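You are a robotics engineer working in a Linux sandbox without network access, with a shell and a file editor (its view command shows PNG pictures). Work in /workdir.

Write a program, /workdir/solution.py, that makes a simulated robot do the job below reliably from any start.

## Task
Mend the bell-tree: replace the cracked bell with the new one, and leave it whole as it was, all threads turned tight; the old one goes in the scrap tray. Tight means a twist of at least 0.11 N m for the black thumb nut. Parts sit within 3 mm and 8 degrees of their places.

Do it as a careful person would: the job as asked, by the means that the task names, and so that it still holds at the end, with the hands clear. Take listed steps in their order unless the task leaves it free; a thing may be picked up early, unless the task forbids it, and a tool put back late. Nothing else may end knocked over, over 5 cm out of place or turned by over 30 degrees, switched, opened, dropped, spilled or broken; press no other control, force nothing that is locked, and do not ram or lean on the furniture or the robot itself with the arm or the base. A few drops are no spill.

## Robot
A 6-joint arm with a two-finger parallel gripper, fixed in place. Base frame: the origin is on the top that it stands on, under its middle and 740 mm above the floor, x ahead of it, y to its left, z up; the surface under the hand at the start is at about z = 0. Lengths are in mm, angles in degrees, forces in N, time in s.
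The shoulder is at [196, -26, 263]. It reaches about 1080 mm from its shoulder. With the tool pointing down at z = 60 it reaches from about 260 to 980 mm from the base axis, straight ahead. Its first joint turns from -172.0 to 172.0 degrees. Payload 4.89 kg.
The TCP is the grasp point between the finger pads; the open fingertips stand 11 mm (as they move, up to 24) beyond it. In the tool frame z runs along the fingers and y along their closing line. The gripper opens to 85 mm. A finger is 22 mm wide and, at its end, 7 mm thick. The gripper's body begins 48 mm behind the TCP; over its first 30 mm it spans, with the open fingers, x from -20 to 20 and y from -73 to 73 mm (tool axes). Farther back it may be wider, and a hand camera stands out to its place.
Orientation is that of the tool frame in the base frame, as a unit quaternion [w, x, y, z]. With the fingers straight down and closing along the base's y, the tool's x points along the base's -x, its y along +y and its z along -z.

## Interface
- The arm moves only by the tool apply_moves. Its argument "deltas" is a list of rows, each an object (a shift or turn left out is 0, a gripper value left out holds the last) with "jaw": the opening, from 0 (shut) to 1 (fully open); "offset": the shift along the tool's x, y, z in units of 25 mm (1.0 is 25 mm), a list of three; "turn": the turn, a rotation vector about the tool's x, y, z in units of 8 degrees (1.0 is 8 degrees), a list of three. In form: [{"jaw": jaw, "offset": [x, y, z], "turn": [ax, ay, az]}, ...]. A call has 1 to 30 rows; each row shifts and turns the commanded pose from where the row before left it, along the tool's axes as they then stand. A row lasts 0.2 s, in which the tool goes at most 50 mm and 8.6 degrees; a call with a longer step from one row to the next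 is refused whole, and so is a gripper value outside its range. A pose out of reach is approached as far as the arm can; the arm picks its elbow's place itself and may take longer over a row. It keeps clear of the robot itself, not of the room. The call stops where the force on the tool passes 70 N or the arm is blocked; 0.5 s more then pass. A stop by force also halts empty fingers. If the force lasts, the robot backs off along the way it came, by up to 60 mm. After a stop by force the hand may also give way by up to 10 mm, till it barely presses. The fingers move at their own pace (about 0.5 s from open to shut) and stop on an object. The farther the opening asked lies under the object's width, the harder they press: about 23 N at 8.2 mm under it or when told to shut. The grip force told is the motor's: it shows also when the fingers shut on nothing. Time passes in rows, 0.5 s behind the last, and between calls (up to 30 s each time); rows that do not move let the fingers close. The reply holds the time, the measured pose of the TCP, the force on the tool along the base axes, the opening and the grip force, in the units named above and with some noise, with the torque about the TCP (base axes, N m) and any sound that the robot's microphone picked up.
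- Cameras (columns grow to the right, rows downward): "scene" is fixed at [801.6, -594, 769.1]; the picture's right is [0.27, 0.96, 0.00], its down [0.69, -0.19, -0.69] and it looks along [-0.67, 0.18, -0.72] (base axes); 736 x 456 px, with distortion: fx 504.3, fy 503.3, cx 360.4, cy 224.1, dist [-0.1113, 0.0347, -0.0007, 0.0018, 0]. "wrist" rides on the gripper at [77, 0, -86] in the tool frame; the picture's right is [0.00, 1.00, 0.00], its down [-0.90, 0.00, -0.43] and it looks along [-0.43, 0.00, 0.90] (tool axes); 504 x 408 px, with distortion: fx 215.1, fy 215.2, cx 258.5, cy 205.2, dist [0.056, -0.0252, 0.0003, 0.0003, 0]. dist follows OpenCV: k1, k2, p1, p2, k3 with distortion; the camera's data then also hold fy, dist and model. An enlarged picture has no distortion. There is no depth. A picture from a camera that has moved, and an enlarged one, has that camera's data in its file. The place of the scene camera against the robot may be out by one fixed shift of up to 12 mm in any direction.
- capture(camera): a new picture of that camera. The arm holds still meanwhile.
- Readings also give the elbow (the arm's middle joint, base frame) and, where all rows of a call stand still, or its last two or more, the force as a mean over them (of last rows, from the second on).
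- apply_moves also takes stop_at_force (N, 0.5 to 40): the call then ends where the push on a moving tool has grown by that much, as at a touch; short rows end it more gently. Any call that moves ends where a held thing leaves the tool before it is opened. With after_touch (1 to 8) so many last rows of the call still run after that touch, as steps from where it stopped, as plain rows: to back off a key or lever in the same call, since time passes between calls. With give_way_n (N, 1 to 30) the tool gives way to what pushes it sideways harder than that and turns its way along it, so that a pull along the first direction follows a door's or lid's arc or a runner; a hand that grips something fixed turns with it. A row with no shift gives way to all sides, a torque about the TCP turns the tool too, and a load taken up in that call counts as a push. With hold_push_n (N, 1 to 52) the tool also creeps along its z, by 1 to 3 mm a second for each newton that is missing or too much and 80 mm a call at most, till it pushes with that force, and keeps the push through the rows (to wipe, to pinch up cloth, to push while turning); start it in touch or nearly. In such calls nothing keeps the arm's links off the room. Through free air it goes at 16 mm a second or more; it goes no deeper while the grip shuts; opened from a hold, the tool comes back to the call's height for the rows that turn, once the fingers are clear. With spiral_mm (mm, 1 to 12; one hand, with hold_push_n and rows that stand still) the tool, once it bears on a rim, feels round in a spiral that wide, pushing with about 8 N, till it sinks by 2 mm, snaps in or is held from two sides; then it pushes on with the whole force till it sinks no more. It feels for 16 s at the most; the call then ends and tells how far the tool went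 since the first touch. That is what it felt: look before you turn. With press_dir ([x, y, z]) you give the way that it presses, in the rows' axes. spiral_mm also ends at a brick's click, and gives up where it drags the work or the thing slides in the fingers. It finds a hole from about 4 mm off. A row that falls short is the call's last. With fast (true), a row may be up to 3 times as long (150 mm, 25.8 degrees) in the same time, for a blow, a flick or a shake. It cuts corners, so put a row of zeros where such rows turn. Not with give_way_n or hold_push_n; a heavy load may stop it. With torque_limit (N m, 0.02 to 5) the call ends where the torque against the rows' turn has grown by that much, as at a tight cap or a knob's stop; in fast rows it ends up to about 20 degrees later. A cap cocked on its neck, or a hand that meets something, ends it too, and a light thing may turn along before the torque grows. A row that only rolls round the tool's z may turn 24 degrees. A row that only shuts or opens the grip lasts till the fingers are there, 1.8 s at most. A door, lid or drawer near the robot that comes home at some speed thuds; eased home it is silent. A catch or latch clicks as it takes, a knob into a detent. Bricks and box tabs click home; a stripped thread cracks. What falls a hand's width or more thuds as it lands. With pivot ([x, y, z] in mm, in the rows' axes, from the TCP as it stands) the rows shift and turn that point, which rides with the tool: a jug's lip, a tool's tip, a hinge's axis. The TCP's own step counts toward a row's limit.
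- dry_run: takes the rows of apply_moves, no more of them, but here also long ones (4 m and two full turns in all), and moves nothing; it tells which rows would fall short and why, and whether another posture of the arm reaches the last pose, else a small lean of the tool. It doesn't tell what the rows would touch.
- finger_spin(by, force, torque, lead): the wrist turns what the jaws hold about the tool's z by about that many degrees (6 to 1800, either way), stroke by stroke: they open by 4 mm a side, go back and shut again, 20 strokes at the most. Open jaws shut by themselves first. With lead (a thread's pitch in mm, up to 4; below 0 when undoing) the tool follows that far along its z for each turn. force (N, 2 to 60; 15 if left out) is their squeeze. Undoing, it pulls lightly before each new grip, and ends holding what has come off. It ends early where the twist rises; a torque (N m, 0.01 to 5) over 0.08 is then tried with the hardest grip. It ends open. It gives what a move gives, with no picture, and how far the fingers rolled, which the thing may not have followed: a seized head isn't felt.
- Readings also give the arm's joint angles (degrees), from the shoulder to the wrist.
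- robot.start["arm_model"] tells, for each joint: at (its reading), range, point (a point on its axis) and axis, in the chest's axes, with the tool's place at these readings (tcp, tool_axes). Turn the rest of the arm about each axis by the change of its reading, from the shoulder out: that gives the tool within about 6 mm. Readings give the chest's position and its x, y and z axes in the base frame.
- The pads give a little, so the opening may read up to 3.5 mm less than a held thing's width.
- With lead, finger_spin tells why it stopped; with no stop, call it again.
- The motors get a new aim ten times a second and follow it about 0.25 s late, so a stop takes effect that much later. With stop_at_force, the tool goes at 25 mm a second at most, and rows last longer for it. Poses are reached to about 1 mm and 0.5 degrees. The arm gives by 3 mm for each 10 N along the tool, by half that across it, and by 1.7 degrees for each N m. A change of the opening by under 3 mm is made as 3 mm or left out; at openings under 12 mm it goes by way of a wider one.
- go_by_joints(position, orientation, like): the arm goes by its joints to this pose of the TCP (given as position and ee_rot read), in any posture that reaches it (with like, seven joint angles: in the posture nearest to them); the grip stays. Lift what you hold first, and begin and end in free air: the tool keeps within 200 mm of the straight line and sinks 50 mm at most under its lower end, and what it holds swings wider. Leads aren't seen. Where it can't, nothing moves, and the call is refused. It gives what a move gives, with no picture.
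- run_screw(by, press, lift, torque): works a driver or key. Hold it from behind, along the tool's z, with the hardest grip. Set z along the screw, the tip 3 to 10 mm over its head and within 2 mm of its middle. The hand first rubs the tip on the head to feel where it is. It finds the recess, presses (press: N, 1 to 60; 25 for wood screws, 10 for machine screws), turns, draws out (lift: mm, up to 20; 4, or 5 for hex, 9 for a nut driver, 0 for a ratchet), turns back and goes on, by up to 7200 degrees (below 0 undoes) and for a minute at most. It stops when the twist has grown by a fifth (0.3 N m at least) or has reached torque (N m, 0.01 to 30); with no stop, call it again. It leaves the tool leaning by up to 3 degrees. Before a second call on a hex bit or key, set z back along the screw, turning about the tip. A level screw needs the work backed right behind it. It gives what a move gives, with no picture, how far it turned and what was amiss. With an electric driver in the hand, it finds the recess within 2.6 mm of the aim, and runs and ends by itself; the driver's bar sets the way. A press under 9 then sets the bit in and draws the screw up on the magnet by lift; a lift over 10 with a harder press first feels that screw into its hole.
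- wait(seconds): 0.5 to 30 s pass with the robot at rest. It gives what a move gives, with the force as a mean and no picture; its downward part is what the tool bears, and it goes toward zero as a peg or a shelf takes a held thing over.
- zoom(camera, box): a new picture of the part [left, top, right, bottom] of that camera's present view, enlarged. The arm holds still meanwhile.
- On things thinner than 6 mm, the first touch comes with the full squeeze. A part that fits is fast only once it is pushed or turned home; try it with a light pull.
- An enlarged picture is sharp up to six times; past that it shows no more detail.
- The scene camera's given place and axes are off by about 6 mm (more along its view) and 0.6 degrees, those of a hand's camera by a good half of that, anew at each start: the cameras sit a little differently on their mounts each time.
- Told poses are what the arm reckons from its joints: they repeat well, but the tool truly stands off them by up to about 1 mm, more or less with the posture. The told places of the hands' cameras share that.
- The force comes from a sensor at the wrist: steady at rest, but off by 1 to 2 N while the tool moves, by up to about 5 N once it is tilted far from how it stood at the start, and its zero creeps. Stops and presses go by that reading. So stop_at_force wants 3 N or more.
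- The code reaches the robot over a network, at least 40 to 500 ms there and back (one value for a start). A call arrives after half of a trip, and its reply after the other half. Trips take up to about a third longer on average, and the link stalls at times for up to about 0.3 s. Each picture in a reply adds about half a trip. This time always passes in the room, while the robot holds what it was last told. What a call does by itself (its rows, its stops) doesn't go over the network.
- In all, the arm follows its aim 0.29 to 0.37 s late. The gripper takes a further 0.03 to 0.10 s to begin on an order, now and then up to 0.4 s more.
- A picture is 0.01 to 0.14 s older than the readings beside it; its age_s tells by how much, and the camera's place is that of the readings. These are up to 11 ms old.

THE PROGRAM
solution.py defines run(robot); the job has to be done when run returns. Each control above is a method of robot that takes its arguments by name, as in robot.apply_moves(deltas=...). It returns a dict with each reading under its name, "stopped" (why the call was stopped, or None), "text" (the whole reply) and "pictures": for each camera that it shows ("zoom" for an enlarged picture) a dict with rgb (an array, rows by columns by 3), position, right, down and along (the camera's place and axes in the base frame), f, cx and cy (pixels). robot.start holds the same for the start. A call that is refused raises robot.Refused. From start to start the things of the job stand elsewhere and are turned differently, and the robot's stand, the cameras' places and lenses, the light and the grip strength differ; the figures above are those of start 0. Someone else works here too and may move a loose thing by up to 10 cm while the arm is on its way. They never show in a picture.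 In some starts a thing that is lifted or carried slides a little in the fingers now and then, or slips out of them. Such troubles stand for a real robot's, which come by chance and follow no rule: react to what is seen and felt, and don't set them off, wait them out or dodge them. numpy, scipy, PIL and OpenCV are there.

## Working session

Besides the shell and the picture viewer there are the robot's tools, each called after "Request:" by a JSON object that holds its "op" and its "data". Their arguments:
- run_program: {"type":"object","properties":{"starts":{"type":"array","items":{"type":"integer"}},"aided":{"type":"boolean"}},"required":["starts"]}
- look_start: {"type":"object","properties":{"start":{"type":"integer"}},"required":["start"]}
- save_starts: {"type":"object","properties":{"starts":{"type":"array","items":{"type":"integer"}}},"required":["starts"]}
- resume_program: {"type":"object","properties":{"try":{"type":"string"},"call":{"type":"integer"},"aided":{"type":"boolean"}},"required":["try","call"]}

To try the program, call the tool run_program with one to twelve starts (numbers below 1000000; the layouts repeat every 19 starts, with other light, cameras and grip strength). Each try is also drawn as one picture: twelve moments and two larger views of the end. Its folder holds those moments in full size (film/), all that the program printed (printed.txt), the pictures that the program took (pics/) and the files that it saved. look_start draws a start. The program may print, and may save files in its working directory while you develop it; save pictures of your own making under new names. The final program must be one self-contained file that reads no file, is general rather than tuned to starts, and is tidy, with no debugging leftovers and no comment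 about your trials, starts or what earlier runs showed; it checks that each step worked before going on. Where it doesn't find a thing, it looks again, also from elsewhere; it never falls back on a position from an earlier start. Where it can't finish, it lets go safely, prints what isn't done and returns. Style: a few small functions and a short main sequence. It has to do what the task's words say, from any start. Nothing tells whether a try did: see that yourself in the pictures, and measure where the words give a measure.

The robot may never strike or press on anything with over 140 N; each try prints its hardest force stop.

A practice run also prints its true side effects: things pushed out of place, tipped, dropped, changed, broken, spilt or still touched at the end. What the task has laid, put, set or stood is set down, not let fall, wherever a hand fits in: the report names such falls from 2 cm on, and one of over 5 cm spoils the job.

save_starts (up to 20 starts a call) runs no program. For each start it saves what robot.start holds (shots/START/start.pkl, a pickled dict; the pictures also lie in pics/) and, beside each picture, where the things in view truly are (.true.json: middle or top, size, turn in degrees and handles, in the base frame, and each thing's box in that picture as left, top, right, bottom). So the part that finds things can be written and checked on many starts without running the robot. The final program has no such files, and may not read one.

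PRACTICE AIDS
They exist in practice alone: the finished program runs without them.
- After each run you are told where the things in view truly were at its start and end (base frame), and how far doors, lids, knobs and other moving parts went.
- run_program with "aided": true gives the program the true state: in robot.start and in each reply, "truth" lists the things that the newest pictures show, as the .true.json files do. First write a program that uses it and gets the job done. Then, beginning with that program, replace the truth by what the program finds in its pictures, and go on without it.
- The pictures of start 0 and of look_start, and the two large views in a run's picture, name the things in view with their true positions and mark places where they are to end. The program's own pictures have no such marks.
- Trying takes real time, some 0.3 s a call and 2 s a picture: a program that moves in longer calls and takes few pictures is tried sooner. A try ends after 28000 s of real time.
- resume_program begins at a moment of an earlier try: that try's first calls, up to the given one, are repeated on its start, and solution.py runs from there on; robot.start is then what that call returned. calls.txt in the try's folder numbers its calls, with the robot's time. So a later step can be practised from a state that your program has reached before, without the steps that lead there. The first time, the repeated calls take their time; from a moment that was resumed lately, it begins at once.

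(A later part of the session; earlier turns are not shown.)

View /workdir/pics/m_scene_0.png

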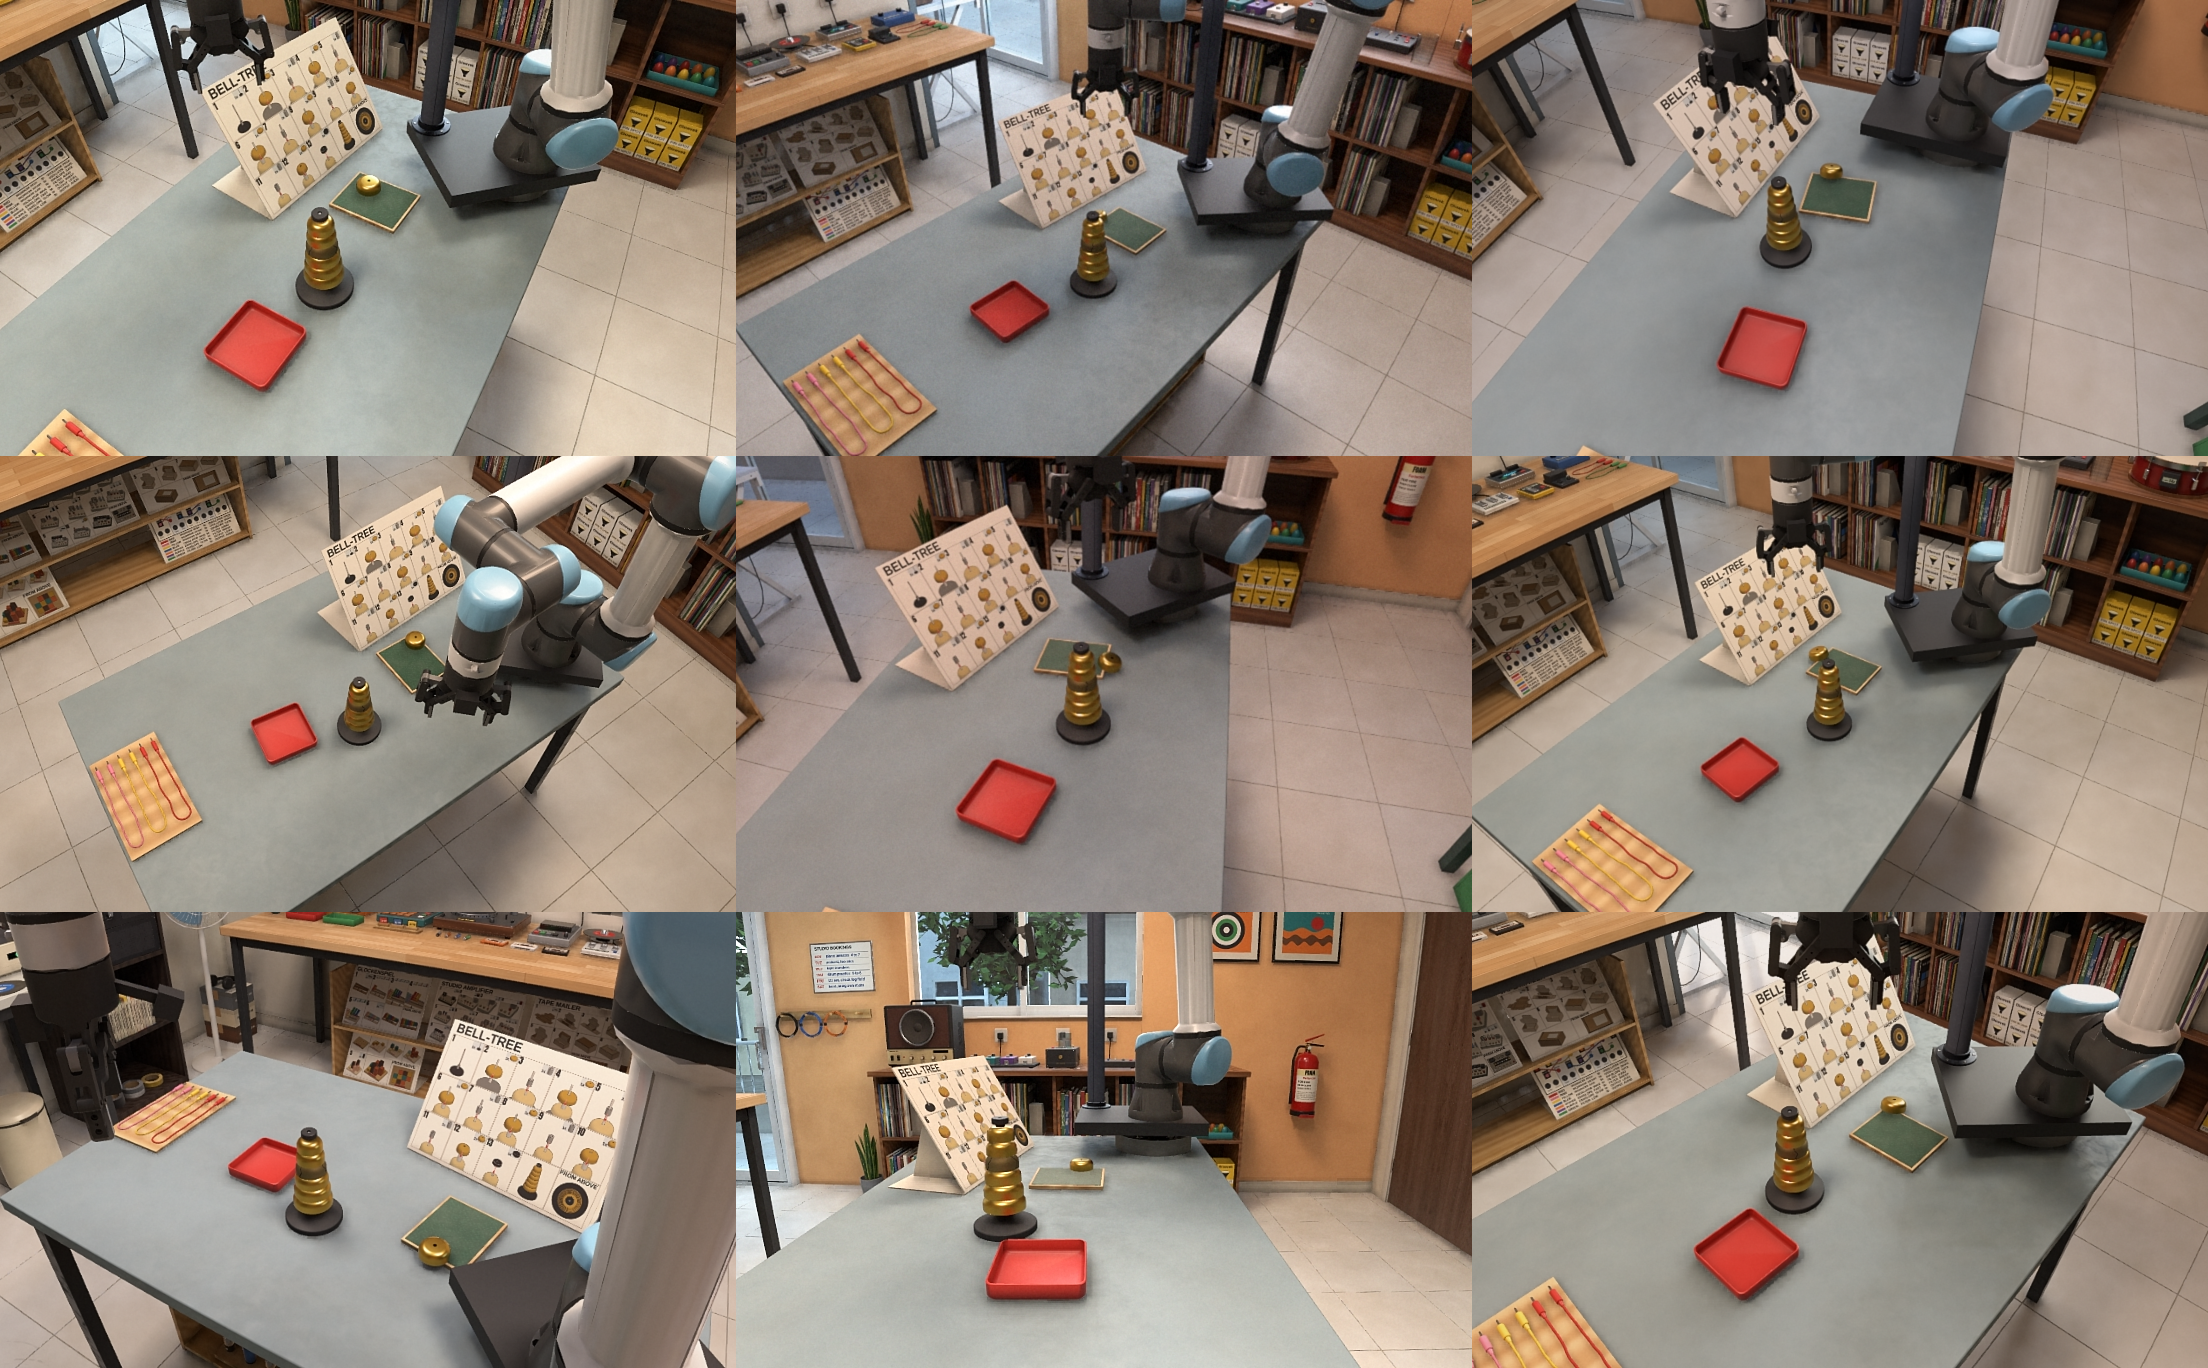

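View /workdir/pics/m_scene_9.png

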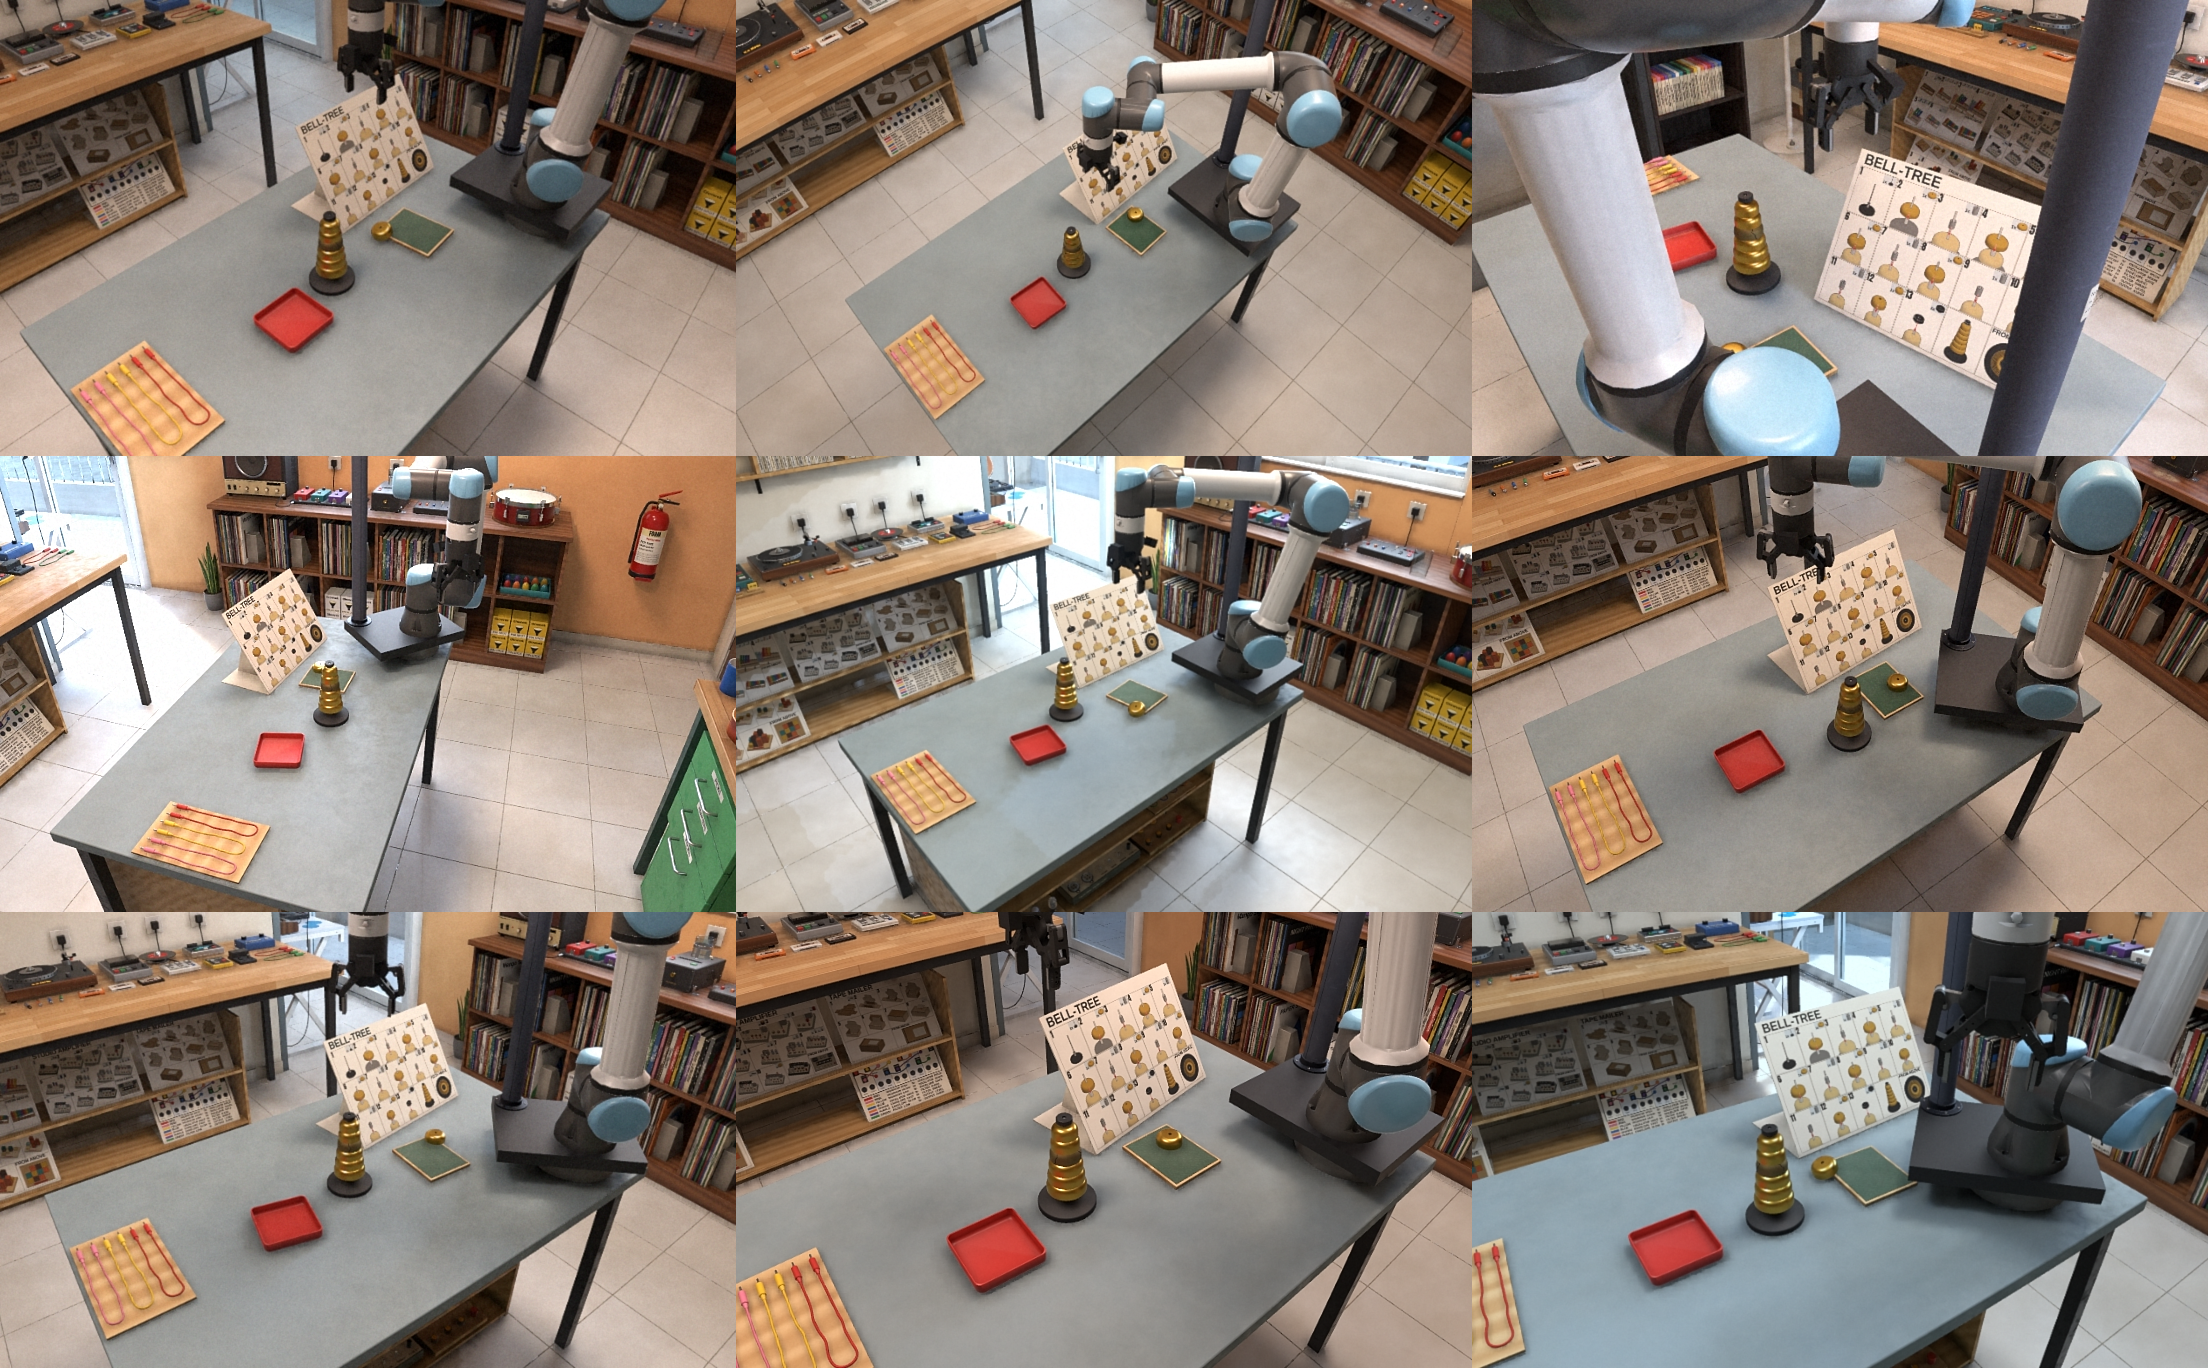

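View /workdir/pics/m_wrist_0.png

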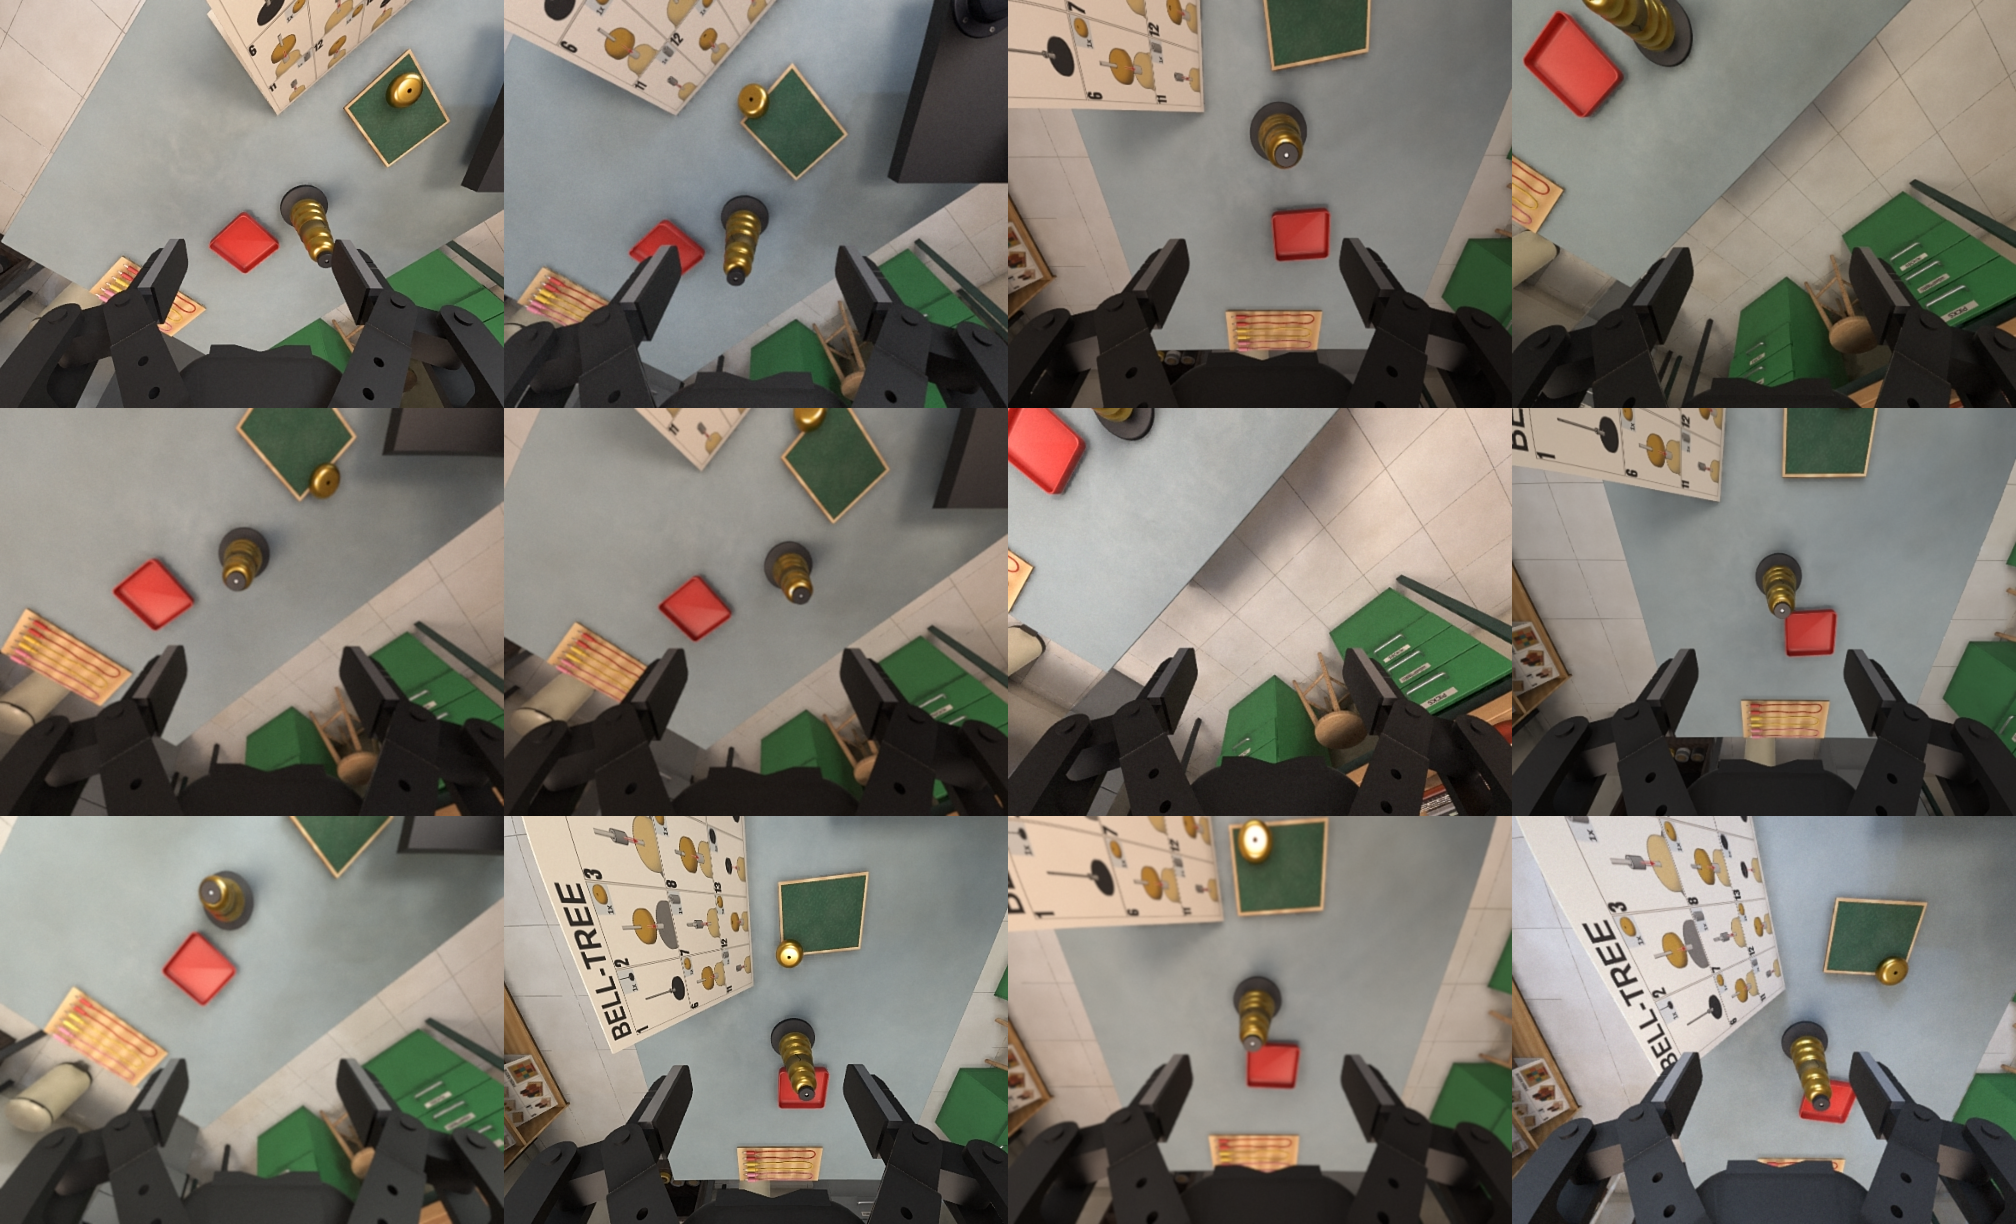

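```bash
cd /workdir; mkdir -p dev; cat > dev/base.py <<'EOF'
import numpy as np, cv2, pickle
from scipy.spatial.transform import Rotation as Rot

def rot_of(q):
    return Rot.from_quat([q[1], q[2], q[3], q[0]])

def down(yaw, lean=0.0):
    """fingers down; the camera (tool x) toward heading yaw; lean>0: hand leans toward the camera side"""
    return Rot.from_euler('z', yaw, degrees=True) * Rot.from_euler('y', lean, degrees=True) * Rot.from_euler('x', 180, degrees=True)

class Arm:
    def __init__(s, robot):
        s.r = robot
        s.last = robot.start
        s.p = np.array(robot.start['position'], float)
        s.R = rot_of(robot.start['ee_rot'])
    def note(s, rep, tag=''):
        s.last = rep
        print(tag, '|', ' ; '.join(l for l in rep['text'].split('\n') if not l.startswith(('chest', 'elbow'))))
        return rep
    def sync(s):
        s.p = np.array(s.last['position'], float); s.R = rot_of(s.last['ee_rot'])
    def rows(s, p, R, step=45., turn=8.0, jaw=None):
        p = np.array(p, float)
        rv = (s.R.inv() * R).as_rotvec()
        n = int(max(1, np.ceil(np.linalg.norm(p - s.p) / step), np.ceil(np.degrees(np.linalg.norm(rv)) / turn)))
        out = []; Rk = s.R
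        for k in range(n):
            row = {'offset': (Rk.inv().apply((p - s.p) / n) / 25).tolist(), 'turn': (np.degrees(rv) / n / 8).tolist()}
            if jaw is not None: row['jaw'] = jaw / 85
            out.append(row); Rk = Rk * Rot.from_rotvec(rv / n)
        return out
    def go(s, p, R=None, step=45., turn=8.0, jaw=None, rest=0, tag='go', **kw):
        R = s.R if R is None else R
        rows = s.rows(p, R, step, turn, jaw) + [{}] * rest
        for k in range(0, len(rows), 30):
            rep = s.note(s.r.apply_moves(deltas=rows[k:k + 30], **kw), tag)
            if rep['stopped']:
                s.sync(); return rep
        s.p = np.array(p, float); s.R = R
        return rep
    def jaw(s, mm, n=1):
        return s.note(s.r.apply_moves(deltas=[{'jaw': mm / 85}] + [{}] * n), 'jaw')
def thing(rep, name):
    return [t for t in rep['truth'] if t['name'] == name]
EOF
cat dev/base.py > solution.py; cat >> solution.py <<'EOF'

def run(robot):
    a = Arm(robot)
    c = np.array(thing(robot.start, 'bell tree stand')[0]['centre'])
    print(robot.start['truth'])
    z = robot.zoom(camera='scene', box=[400, 100, 640, 320]); print(z['text']); print({k: (v if k!='rgb' else v.shape) for k, v in z['pictures']['zoom'].items()})
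    z = robot.zoom(camera='scene', box=[400, 100, 530, 200])
    z = robot.zoom(camera='scene', box=[260, 200, 360, 330])
    rep = a.go([c[0], c[1], 330], down(180)); print(list(rep['pictures']), list(rep))
    rep = a.go([c[0], c[1], 240], down(180))
    rep = robot.capture(camera='wrist'); print(rep['text'])
    z = robot.zoom(camera='wrist', box=[200, 180, 320, 300]); print(z['text']); print({k: (v if k!='rgb' else v.shape) for k, v in z['pictures']['zoom'].items()})
    rep = a.go([c[0]-130, c[1], 240], down(180))
    rep = a.go([c[0]-130, c[1], 130], down(180, 25))
    rep = robot.capture(camera='wrist'); print(rep['text'])
    z = robot.zoom(camera='wrist', box=[160, 180, 360, 380])
    print(z['truth'])
EOF
```

```text
(no output)
```

Request:
{"op": "run_program", "data": {"starts": [6], "aided": true}}

```text
start 6: the program ran to its end; ended at 8 s after 11 calls; force stops 0; side effects: none; picture: runs/002_start6/film.png
truly, at the start (base frame, mm): bell tree stand middle [304.0, -493.0, 97.0], turned 134.0 degrees; brass bell middle [304.0, -493.0, 52.0], turned 134.0 degrees; brass bell middle [304.0, -493.0, 75.0], turned 134.0 degrees; brass bell middle [304.0, -493.0, 99.0], turned 134.0 degrees; new bell middle [125.0, -329.0, 23.0], turned 122.0 degrees; brass bell middle [304.0, -493.0, 147.0], turned 134.0 degrees; brass bell middle [304.0, -493.0, 171.0], turned 134.0 degrees; black thumb nut middle [304.0, -493.0, 190.0], turned 134.0 degrees; cracked bell middle [304.0, -493.0, 123.0], turned 134.0 degrees; scrap tray top [364.0, -668.0, 4.0], turned 135.0 degrees
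truly, at the end (base frame, mm): bell tree stand middle [304.0, -493.0, 97.0], turned 134.0 degrees; brass bell middle [304.0, -493.0, 52.0], turned 134.0 degrees; brass bell middle [304.0, -493.0, 75.0], turned 134.0 degrees; brass bell middle [304.0, -493.0, 99.0], turned 134.0 degrees; new bell middle [125.0, -329.0, 23.0], turned 122.0 degrees; brass bell middle [304.0, -493.0, 147.0], turned 134.0 degrees; brass bell middle [304.0, -493.0, 171.0], turned 134.0 degrees; black thumb nut middle [304.0, -493.0, 190.0], turned 134.0 degrees; cracked bell middle [304.0, -493.0, 123.0], turned 134.0 degrees; scrap tray top [364.0, -668.0, 4.0], turned 135.0 degrees; felted board middle [65.0, -372.0, 6.0], turned 124.0 degrees; scrap tray middle [364.0, -668.0, 13.0], turned 135.0 degrees; bell tree leaflet middle [-134.0, -531.0, 133.0], turned 122.0 degrees
 -9.033e-01]), 'f': 737.9, 'cx': 246.9, 'cy': 86.3, 'age_s': 0.029, 'rgb': (408, 504, 3)}
go | time: 5.8 ; position: [174.1, -493.0, 240.0] ; ee_rot: [0.001, 0.0, 1.0, 0.0] ; force: [0.2, 0.5, 0.3] ; ft_torque: [-0.03, 0.03, -0.01] ; gripper_width: 85.3 ; grasp_force: 0.0 ; joint angles: [-92.3, 7.1, 0.0, 114.1, 121.2, 89.9, -92.3] ; joints allow a turn about the tool's z of: [260.0, -80.0]
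go | time: 7.4 ; position: [174.5, -493.3, 130.2] ; ee_rot: [0.214, -0.002, 0.977, 0.0] ; force: [-0.3, 0.7, 0.4] ; ft_torque: [-0.08, 0.0, -0.05] ; gripper_width: 85.3 ; grasp_force: 0.1 ; joint angles: [-104.2, 17.9, 0.0, 123.4, 134.8, 66.1, -105.8] ; joints allow a turn about the tool's z of: [280.0, -70.0]
taken
[{'name': 'bell tree stand', 'centre': [304.0, -493.0, 97.0], 'size': [110.0, 110.0, 195.0], 'yaw': 134.0, 'tilt': 0, 'foot_top_z': [0.0, 195.0]}, {'name': 'brass bell', 'centre': [304.0, -493.0, 52.0], 'size': [76.0, 72.0, 22.0], 'yaw': 134.0, 'tilt': 0, 'foot_top_z': [41.0, 63.0]}, {'name': 'brass bell', 'centre': [304.0, -493.0, 75.0], 'size': [70.0, 66.0, 22.0], 'yaw': 134.0, 'tilt': 0, 'foot_top_z': [64.0, 86.0]}, {'name': 'brass bell', 'centre': [304.0, -493.0, 99.0], 'size': [64.0, 60.0, 22.0], 'yaw': 134.0, 'tilt': 0, 'foot_top_z': [88.0, 110.0]}, {'name': 'new bell', 'centre': [125.0, -329.0, 23.0], 'size': [57.0, 55.0, 22.0], 'yaw': 122.0, 'tilt': 0, 'foot_top_z': [12.0, 34.0]}, {'name': 'brass bell', 'centre': [304.0, -493.0, 147.0], 'size': [52.0, 50.0, 22.0], 'yaw': 134.0, 'tilt': 0, 'foot_top_z': [136.0, 158.0]}, {'name': 'brass bell', 'centre': [304.0, -493.0, 171.0], 'size': [47.0, 45.0, 22.0], 'yaw': 134.0, 'tilt': 0, 'foot_top_z': [160.0, 182.0]}, {'name': 'black thumb nut', 'centre': [304.0, -493.0, 190.0], 'size': [28.0, 28.0, 15.0], 'yaw': 134.0, 'tilt': 0, 'foot_top_z': [182.0, 197.0]}, {'name': 'cracked bell', 'centre': [304.0, -493.0, 123.0], 'size': [57.0, 55.0, 22.0], 'yaw': 134.0, 'tilt': 0, 'foot_top_z': [112.0, 134.0]}, {'name': 'scrap tray', 'top': [364.0, -668.0, 4.0], 'size': [124.0, 124.0], 'yaw': 135.0}, {'name': 'felted board', 'centre': [65.0, -372.0, 6.0], 'size': [130.0, 160.0, 12.0], 'yaw': 124.0, 'tilt': 0, 'foot_top_z':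 [0.0, 12.0]}, {'name': 'scrap tray', 'centre': [364.0, -668.0, 13.0], 'size': [130.0, 130.0, 25.0], 'yaw': 135.0, 'tilt': 0, 'foot_top_z': [0.0, 25.0]}, {'name': 'bell tree leaflet', 'centre': [-134.0, -531.0, 133.0], 'size': [420.0, 193.0, 265.0], 'yaw': 122.0, 'tilt': 0, 'foot_top_z': [0.0, 265.0]}]
```

```bash
cd /workdir; ls -R runs/002_start6; cut -c1-600 runs/002_start6/printed.txt; cat runs/002_start6/calls.txt | cut -c1-200
cat > dev/mont.py <<'EOF'
import sys,glob
from PIL import Image, ImageDraw
def mont(files,out,nc=3,w=None):
    ims=[Image.open(f).convert('RGB') for f in files]
    if w: ims=[i.resize((w,int(i.height*w/i.width)),Image.LANCZOS) for i in ims]
    W=max(i.width for i in ims);H=max(i.height for i in ims)
    M=Image.new('RGB',(W*min(nc,len(ims)),H*((len(ims)+nc-1)//nc)))
    d=ImageDraw.Draw(M)
    for j,i in enumerate(ims):
        M.paste(i,((j%nc)*W,(j//nc)*H)); d.text(((j%nc)*W+3,(j//nc)*H+3),files[j].replace('runs/','').replace('pics/',''),fill=(255,0,255))
    M.save(out)
if __name__=='__main__':
    nc=int(sys.argv[1]); w=int(sys.argv[2])
    mont(sys.argv[3:],'/workdir/pics/m.png',nc,w)
EOF
python3 dev/mont.py 3 0 runs/002_start6/pics/*.png
```

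```text
runs/002_start6:
calls.txt
film
film.png
pics
printed.txt
solution.py

runs/002_start6/film:
00_0s.png
01_0s.png
02_0s.png
03_6s.png
04_6s.png
05_6s.png
06_6s.png
07_6s.png
08_6s.png
09_8s.png
10_8s.png
11_8s.png

runs/002_start6/pics:
000_scene.json
000_scene.png
000_wrist.json
000_wrist.png
001_zoom.json
001_zoom.png
002_zoom.json
002_zoom.png
003_zoom.json
003_zoom.png
006_wrist.json
006_wrist.png
007_zoom.json
007_zoom.png
011_wrist.json
011_wrist.png
012_zoom.json
012_zoom.png
[{'name': 'bell tree stand', 'centre': [304.0, -493.0, 97.0], 'size': [110.0, 110.0, 195.0], 'yaw': 134.0, 'tilt': 0, 'foot_top_z': [0.0, 195.0]}, {'name': 'brass bell', 'centre': [304.0, -493.0, 52.0], 'size': [76.0, 72.0, 22.0], 'yaw': 134.0, 'tilt': 0, 'foot_top_z': [41.0, 63.0]}, {'name': 'brass bell', 'centre': [304.0, -493.0, 75.0], 'size': [70.0, 66.0, 22.0], 'yaw': 134.0, 'tilt': 0, 'foot_top_z': [64.0, 86.0]}, {'name': 'brass bell', 'centre': [304.0, -493.0, 99.0], 'size': [64.0, 60.0, 22.0], 'yaw': 134.0, 'tilt': 0, 'foot_top_z': [88.0, 110.0]}, {'name': 'new bell', 'centre': [125.0,
2.00 times; it has an f, cx and cy of its own
{'position': array([438.3, 296.2, 731. ]), 'right': array([-0.9631,  0.2692,  0.    ]), 'down': array([ 0.1506,  0.5388, -0.8289]), 'along': array([-0.2231, -0.7983, -0.5594]), 'f': 1121.7, 'cx': 40.3, 'cy': 256.1, 'age_s': 0.103, 'rgb': (454, 736, 3)}
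go | time: 2.9 ; position: [303.7, -493.5, 330.2] ; ee_rot: [0.001, 0.0, 1.0, 0.001] ; force: [0.4, 0.3, 0.1] ; ft_torque: [-0.04, 0.09, 0.01] ; gripper_width: 85.3 ; grasp_force: 0.2 ; joint angles: [-77.9, 7.8, 0.0, 98.7, 106.5, 89.9, -77.9] ; joints allow a turn about the tool's z of: [250.0, -90.0]
[] ['stopped', 'text', 'time', 'position', 'ee_rot', 'force', 'ft_torque', 'gripper_width', 'grasp_force', 'joint angles', 'elbow', "joints allow a turn about the tool's z of", 'chest position', 'chest axes', 'truth', 'pictures']
go | time: 4.1 ; position: [304.3, -493.3, 239.9] ; ee_rot: [0.0, 0.0, 1.0, 0.0] ; force: [-0.2, 0.0, 0.6] ; ft_torque: [-0.01, -0.03, 0.0] ; gripper_width: 85.3 ; grasp_force: 0.1 ; joint angles: [-77.7, 12.8, 0.0, 107.1, 119.9, 90.0, -77.7] ; joints allow a turn about the tool's z of: [250.0, -90.0]
taken
3.43 times; it has an f, cx and cy of its own
{'position': array([ 227.8, -493.6,  326.3]), 'right': array([1.4e-03, 1.0e+00, 6.0e-04]), 'down': array([ 0.9033, -0.0016,  0.429 ]), 'along': array([ 4.290e-01, -1.000e-04, -9.033e-01]), 'f': 737.9, 'cx': 246.9, 'cy': 86.3, 'age_s': 0.029, 'rgb': (408, 504, 3)}
go | time: 5.8 ; position: [174.1, -493.0, 240.0] ; ee_rot: [0.001, 0.0, 1.0, 0.0] ; force: [0.2, 0.5, 0.3] ; ft_torque: [-0.03, 0.03, -0.01] ; gripper_width: 85.3 ; grasp_force: 0.0 ; joint angles: [-92.3, 7.1, 0.0, 114.1, 121.2, 89.9, -92.3] ; joints allow a turn about the tool's z of: [260.0, -80.0]
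go | time: 7.4 ; position: [174.5, -493.3, 130.2] ; ee_rot: [0.214, -0.002, 0.977, 0.0] ; force: [-0.3, 0.7, 0.4] ; ft_torque: [-0.08, 0.0, -0.05] ; gripper_width: 85.3 ; grasp_force: 0.1 ; joint angles: [-104.2, 17.9, 0.0, 123.4, 134.8, 66.1, -105.8] ; joints allow a turn about the tool's z of: [280.0, -70.0]
taken
[{'name': 'bell tree stand', 'centre': [304.0, -493.0, 97.0], 'size': [110.0, 110.0, 195.0], 'yaw': 134.0, 'tilt': 0, 'foot_top_z': [0.0, 195.0]}, {'name': 'brass bell', 'centre': [304.0, -493.0, 52.0], 'size': [76.0, 72.0, 22.0], 'yaw': 134.0, 'tilt': 0, 'foot_top_z': [41.0, 63.0]}, {'name': 'brass bell', 'centre': [304.0, -493.0, 75.0], 'size': [70.0, 66.0, 22.0], 'yaw': 134.0, 'tilt': 0, 'foot_top_z': [64.0, 86.0]}, {'name': 'brass bell', 'centre': [304.0, -493.0, 99.0], 'size': [64.0, 60.0, 22.0], 'yaw': 134.0, 'tilt': 0, 'foot_top_z': [88.0, 110.0]}, {'name': 'new bell', 'centre': [125.0,
1 0.1 s zoom
2 0.2 s zoom
3 0.3 s zoom
4 2.9 s apply_moves
5 4.1 s apply_moves
6 4.2 s capture
7 4.3 s zoom
8 5.8 s apply_moves
9 7.4 s apply_moves
10 7.5 s capture
11 7.6 s zoom
```

View /workdir/pics/m.png

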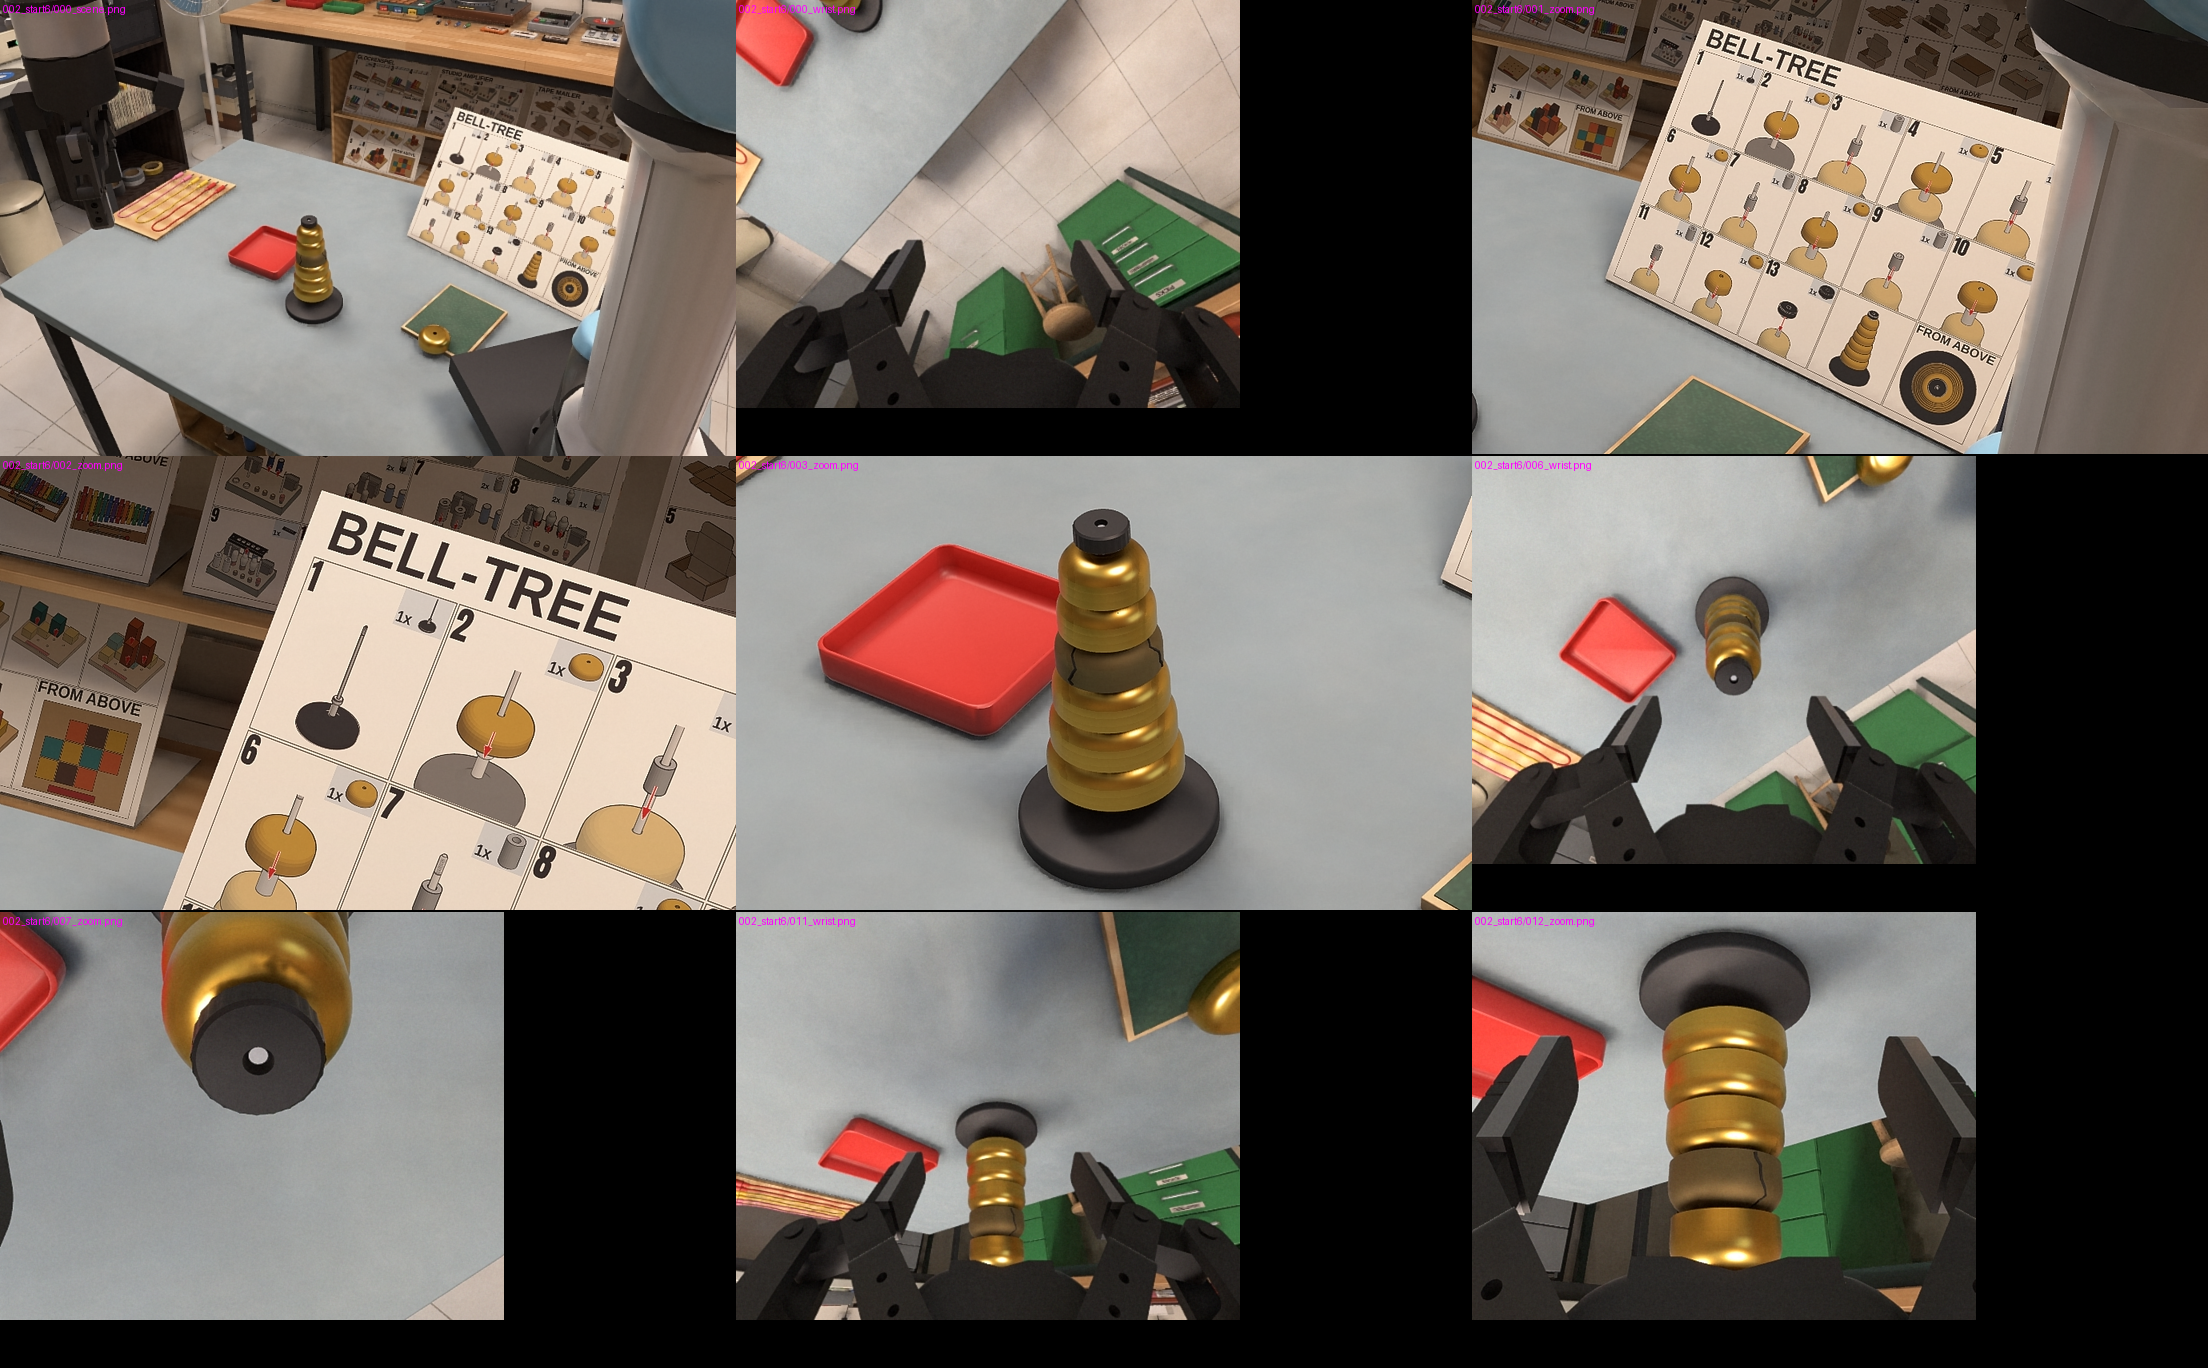

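```bash
cd /workdir; python3 - <<'EOF'
s=open('dev/base.py').read()
s=s.replace("""        print(tag, '|', ' ; '.join(l for l in rep['text'].split('\\n') if not l.startswith(('chest', 'elbow'))))
""","""        extra = ' ; '.join(l for l in rep['text'].split('\\n') if not l.startswith(('chest', 'elbow', 'time', 'position', 'ee_rot', 'force:', 'ft_t', 'gripper_w', 'grasp_f', 'joint')))
        print(tag, 't', rep['time'], 'p', rep['position'], 'F', rep['force'], 'T', rep['ft_torque'], 'w', rep['gripper_width'], 'g', rep['grasp_force'], extra)
""")
s+='''
def show(rep, *names):
    for t in rep['truth']:
        if any(n in t['name'] for n in names): print('   ', t['name'], t.get('centre'), t['size'], 'yaw', t['yaw'], 'tilt', t.get('tilt'), t.get('foot_top_z'))
'''
open('dev/base.py','w').write(s)
EOF
cat dev/base.py > solution.py; cat >> solution.py <<'EOF'

def run(robot):
    a = Arm(robot)
    c = np.array(thing(robot.start, 'bell tree stand')[0]['centre'])
    a.go([c[0], c[1], 330], down(110), jaw=45)
    a.go([c[0], c[1], 240])
    a.go([c[0], c[1], 210], stop_at_force=5)
    show(robot.zoom(camera='scene', box=[250, 180, 370, 255]), 'nut', 'stand')
    for k in range(6):
        rep = a.note(robot.finger_spin(by=-720, lead=-1.0, force=15, torque=0.4), 'spin')
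        show(robot.zoom(camera='scene', box=[250, 180, 370, 255]), 'nut', 'stand')
        if rep['grasp_force'] > 3: break
EOF
```

```text
(no output)
```

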